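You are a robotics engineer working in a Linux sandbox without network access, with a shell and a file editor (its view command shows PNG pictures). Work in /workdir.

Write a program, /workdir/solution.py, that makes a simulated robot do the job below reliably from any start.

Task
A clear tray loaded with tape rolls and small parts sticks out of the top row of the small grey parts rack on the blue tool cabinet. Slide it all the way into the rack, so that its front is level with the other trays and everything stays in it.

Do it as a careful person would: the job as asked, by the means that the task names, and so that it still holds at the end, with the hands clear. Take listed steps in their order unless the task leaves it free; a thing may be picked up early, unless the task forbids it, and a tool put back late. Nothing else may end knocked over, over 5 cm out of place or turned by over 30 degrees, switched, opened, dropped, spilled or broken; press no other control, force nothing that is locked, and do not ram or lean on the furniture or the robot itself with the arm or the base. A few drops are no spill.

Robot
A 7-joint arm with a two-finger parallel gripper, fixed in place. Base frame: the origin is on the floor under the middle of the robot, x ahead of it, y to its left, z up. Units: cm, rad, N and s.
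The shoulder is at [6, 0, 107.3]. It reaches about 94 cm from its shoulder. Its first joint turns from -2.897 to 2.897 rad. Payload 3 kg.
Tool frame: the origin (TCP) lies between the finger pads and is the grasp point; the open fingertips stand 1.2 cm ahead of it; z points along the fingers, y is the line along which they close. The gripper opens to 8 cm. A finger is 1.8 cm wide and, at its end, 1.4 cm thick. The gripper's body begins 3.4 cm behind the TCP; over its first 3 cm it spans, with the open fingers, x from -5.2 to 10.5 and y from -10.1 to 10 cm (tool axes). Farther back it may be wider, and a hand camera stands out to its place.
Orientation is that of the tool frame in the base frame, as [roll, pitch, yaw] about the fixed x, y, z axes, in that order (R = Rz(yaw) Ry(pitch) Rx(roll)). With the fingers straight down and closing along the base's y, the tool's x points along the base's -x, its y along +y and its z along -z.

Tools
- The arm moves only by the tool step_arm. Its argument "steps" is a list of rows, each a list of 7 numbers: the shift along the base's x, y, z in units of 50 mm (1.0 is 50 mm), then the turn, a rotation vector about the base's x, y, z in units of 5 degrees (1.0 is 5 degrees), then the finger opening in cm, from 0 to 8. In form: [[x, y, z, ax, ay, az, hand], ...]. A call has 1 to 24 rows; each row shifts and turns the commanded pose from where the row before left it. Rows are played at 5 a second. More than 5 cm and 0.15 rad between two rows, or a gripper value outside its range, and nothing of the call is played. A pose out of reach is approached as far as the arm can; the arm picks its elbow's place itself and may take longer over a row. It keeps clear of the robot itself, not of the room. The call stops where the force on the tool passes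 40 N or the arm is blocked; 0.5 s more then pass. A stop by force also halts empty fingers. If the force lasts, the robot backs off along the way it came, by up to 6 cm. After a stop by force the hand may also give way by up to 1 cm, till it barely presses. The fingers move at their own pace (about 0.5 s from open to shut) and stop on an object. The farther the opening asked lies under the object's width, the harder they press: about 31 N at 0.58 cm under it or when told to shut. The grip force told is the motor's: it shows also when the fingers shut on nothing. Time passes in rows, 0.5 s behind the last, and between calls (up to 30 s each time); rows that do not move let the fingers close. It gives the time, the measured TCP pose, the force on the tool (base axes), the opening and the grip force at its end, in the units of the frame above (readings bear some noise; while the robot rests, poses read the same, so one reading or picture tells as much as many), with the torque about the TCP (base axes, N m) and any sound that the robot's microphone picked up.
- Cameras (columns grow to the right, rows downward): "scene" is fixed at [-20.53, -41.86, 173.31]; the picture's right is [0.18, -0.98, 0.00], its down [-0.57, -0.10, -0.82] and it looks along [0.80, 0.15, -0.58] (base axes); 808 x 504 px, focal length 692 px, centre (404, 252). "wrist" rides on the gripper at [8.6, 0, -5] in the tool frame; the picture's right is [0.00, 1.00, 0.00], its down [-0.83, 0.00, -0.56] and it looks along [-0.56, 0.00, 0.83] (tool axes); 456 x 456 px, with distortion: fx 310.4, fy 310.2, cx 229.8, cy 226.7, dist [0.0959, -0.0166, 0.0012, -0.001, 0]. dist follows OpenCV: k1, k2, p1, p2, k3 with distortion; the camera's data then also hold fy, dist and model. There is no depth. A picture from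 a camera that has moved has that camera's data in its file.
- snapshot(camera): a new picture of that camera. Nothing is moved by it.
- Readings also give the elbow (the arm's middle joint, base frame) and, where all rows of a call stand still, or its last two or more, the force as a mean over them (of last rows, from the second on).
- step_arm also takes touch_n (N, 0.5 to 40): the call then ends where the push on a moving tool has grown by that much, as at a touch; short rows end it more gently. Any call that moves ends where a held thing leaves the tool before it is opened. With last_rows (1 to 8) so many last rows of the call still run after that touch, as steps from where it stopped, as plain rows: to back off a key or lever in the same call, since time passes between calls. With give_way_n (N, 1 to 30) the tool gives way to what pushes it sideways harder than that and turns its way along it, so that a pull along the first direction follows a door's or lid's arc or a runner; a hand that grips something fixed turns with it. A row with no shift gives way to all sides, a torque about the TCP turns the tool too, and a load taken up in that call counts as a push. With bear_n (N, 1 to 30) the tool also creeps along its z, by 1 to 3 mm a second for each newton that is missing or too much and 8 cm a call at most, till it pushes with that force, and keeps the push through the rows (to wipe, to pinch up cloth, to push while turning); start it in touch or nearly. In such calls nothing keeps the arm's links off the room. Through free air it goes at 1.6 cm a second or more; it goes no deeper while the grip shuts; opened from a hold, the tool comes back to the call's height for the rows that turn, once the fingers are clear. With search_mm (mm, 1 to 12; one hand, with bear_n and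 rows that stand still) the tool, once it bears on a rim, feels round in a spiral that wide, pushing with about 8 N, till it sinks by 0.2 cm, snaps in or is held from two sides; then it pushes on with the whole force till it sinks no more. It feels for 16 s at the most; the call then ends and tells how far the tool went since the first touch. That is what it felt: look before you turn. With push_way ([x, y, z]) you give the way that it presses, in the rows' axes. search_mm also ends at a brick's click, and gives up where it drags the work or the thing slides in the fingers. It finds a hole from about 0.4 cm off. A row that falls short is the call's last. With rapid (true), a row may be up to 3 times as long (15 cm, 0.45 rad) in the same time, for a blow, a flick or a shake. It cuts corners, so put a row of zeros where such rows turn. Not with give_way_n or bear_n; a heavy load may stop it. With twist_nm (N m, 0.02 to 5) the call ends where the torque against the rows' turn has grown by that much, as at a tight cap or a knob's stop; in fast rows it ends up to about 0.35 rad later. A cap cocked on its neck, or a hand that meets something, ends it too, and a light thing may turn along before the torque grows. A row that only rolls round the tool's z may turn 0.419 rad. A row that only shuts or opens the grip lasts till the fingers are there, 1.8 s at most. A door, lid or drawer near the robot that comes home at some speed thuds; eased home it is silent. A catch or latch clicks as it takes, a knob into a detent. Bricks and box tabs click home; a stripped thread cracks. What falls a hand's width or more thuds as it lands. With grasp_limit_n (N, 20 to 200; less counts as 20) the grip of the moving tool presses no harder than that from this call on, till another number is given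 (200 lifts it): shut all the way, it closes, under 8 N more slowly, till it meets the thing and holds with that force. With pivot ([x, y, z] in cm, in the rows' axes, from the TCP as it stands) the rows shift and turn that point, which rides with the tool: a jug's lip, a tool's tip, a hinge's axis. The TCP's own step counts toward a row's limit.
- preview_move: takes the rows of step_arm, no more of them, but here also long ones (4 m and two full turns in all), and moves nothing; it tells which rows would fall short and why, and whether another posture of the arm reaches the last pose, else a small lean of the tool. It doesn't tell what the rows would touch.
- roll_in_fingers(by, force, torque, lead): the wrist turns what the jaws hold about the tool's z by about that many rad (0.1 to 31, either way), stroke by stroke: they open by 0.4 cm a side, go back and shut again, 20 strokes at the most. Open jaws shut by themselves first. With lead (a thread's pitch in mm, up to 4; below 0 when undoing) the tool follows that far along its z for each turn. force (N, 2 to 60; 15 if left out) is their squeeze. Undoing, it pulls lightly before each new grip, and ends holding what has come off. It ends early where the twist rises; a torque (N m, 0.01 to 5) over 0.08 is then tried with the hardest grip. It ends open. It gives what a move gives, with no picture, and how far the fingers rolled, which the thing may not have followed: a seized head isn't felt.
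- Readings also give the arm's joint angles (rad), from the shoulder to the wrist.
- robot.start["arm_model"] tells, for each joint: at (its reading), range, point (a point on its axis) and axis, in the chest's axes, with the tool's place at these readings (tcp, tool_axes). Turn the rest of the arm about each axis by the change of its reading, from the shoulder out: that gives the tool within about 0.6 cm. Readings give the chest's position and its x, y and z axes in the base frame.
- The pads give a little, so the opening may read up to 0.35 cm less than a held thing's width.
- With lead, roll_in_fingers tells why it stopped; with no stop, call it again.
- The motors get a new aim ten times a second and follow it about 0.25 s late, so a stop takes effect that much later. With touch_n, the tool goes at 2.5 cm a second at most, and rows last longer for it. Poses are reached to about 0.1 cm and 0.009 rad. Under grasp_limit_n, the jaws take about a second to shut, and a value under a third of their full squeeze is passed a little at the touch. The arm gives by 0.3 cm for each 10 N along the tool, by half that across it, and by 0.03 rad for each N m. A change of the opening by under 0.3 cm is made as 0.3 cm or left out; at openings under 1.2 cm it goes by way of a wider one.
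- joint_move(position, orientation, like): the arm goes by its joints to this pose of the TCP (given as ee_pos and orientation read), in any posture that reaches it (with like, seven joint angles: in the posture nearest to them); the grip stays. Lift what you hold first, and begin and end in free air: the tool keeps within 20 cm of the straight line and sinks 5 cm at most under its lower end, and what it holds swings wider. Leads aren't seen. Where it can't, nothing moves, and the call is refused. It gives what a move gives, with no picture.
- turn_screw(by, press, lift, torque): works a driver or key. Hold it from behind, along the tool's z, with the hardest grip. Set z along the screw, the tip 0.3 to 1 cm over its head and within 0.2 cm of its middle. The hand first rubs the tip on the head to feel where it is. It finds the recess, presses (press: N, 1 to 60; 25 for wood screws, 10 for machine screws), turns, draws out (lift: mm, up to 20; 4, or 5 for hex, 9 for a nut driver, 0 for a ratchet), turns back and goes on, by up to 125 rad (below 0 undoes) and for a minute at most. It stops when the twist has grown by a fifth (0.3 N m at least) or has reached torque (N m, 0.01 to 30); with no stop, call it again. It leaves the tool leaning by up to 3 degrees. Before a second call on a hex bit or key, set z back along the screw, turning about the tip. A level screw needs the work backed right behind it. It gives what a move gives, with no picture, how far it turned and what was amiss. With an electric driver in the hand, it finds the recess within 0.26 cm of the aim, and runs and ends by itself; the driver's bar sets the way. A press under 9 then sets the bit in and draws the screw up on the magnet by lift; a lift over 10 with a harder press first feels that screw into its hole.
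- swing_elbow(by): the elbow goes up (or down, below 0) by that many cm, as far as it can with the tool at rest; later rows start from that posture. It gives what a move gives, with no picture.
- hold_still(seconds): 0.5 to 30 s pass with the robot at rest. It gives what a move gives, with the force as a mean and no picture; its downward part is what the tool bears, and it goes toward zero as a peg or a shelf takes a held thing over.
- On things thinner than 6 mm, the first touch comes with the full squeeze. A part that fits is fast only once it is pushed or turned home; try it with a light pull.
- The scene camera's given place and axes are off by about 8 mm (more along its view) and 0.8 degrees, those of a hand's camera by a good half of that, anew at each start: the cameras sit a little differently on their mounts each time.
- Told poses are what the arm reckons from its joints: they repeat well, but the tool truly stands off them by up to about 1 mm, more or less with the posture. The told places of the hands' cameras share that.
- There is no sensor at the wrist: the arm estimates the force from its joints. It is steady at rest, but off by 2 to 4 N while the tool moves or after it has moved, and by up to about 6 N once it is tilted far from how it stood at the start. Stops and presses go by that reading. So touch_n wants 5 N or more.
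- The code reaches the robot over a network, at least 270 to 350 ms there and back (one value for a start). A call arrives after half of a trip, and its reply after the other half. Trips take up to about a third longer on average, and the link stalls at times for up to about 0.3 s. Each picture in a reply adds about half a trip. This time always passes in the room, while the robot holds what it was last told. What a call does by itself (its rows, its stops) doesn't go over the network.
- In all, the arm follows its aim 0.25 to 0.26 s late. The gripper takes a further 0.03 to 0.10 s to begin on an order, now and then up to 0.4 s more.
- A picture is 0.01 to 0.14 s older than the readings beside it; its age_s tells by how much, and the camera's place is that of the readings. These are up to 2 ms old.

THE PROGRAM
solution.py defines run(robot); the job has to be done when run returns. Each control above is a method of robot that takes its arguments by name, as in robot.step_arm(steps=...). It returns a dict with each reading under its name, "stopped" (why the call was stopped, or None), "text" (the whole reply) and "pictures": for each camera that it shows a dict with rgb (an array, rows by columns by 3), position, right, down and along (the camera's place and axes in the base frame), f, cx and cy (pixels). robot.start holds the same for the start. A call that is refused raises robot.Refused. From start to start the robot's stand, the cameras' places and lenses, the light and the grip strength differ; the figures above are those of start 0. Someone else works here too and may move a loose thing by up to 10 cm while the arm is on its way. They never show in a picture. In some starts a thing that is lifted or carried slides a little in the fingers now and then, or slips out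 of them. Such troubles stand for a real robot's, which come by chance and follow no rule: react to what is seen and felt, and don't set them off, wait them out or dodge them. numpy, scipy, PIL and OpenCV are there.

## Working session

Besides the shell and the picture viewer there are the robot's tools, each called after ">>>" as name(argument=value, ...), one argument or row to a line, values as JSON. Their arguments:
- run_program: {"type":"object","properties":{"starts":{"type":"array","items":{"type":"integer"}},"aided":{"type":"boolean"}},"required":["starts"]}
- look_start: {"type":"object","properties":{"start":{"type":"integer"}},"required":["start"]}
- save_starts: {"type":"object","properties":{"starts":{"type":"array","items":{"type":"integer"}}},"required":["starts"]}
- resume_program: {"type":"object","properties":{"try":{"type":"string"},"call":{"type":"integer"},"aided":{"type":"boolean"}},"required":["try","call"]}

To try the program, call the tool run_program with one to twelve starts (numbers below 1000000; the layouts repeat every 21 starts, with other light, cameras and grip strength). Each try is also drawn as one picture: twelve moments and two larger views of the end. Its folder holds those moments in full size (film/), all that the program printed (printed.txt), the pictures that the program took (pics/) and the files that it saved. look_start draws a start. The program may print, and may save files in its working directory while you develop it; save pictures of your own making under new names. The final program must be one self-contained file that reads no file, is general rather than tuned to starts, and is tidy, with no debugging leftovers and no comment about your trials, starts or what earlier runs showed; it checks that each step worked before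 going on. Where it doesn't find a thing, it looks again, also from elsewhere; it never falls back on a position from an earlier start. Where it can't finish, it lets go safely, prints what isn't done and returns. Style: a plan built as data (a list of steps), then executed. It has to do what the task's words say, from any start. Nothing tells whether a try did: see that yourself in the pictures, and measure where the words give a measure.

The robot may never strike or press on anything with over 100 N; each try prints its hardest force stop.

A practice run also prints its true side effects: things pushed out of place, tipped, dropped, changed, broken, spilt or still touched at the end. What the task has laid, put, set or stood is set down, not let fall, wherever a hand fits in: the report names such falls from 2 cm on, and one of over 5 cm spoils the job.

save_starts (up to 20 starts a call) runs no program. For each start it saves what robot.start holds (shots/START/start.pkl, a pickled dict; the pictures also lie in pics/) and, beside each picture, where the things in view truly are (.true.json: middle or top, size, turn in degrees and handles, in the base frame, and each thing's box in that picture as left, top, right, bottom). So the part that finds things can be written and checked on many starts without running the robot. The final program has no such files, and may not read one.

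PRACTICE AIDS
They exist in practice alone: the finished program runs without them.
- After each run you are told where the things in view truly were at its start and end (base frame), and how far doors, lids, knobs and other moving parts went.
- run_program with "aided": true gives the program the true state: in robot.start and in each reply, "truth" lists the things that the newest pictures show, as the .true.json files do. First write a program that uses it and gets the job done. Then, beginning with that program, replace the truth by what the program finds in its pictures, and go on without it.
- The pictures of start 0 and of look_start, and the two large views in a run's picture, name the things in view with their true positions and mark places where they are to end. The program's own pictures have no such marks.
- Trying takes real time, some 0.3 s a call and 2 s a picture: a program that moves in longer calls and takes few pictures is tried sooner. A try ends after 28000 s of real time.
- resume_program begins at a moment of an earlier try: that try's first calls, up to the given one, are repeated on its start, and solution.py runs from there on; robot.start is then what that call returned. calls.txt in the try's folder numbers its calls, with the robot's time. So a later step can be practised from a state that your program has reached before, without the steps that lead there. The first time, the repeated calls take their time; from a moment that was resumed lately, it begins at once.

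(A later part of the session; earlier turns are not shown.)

```bash
cd /workdir && cmp solution.py dev/good.py && echo SAME && python3 -m py_compile solution.py && echo COMPILES && wc -l solution.py && grep -nE "open\(|truth|pickle|imwrite|\.save\(|np\.load" solution.py; grep -n "#" solution.py | head -60
```

```text
SAME
COMPILES
622 solution.py
20:# The robot.
24:MOUNT_SHIFT = 3.0                   # the most that the camera may be off along its view
25:MOUNT_TWIST = 0.045                 # and about it
29:ROW_SHIFT, ROW_TURN = 2.0, 0.07     # mean size of a row in free air
31:# The ready posture: fingers down, elbow up and the wrist in the middle of its range.
32:READY_POSTURE = (-0.35, 0.0, 1.45, 0.0, 2.04, 0.0)      # the joints after the first
35:READY_RADII = (36.0, 44.0, 50.0)    # the TCP's distance from the shoulder
37:CLEAR_HEIGHT = 140.0                # from here a move by the joints stays over the rack
39:# The things.
44:# Looking. A tilt is the fingers' lean from straight down.
45:BASELINE = 8.0                      # between the two pictures of a pair
46:SEARCH_RADIUS = (24.0, 38.0)        # the camera's distance from the shoulder
47:SEARCH_RISE = 29.0                  # its height over the shoulder
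52:ROLL_SCORE = 0.5                    # the least likeness that counts as a roll
53:VAIN_COST = 0.1                     # what a look in vain takes from the promise
54:VAIN_ANGLE = np.radians(15)         # of the lookouts this near it
57:SURVEY_PLACES = ((0.0, 1.0, 4.5), (2.0, 4.0, 8.0), (1.0, -2.0, 2.0))    # back, aside, up
60:# Pushing.
62:TIP_AHEAD, TIP_BELOW = 1.2, 0.2     # where the shut fingertips touch, from the TCP
65:PUSH_FORCES = (9.0, 13.0, 18.0)     # what ends the first push and any later ones
68:# Where the camera stands to search, looking outward from the shoulder, and
69:# how likely the tray is to show from there.
71:# A label's middle, and the horizontal way into the face that bears it.
73:# A tray's label, the way into the rack, how far the tray stands before the
74:# other fronts, and the side on which most of them lie (1 left, -1 right).
76:# A step of the plan, and the step to go back to if it doesn't work.
88:# ---------------------------------------------------------------- geometry
128:# ---------------------------------------------------------------- seeing
219:            # Stray red counts for more than missing red, as a label may hide part of the ring.
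277:        # A camera that sits twisted on its mount sees things rise as they shift sideways.
324:        # The plane may turn and lean a little; with few labels it is held near square.
375:# ---------------------------------------------------------------- moving
471:# ---------------------------------------------------------------- the job
```

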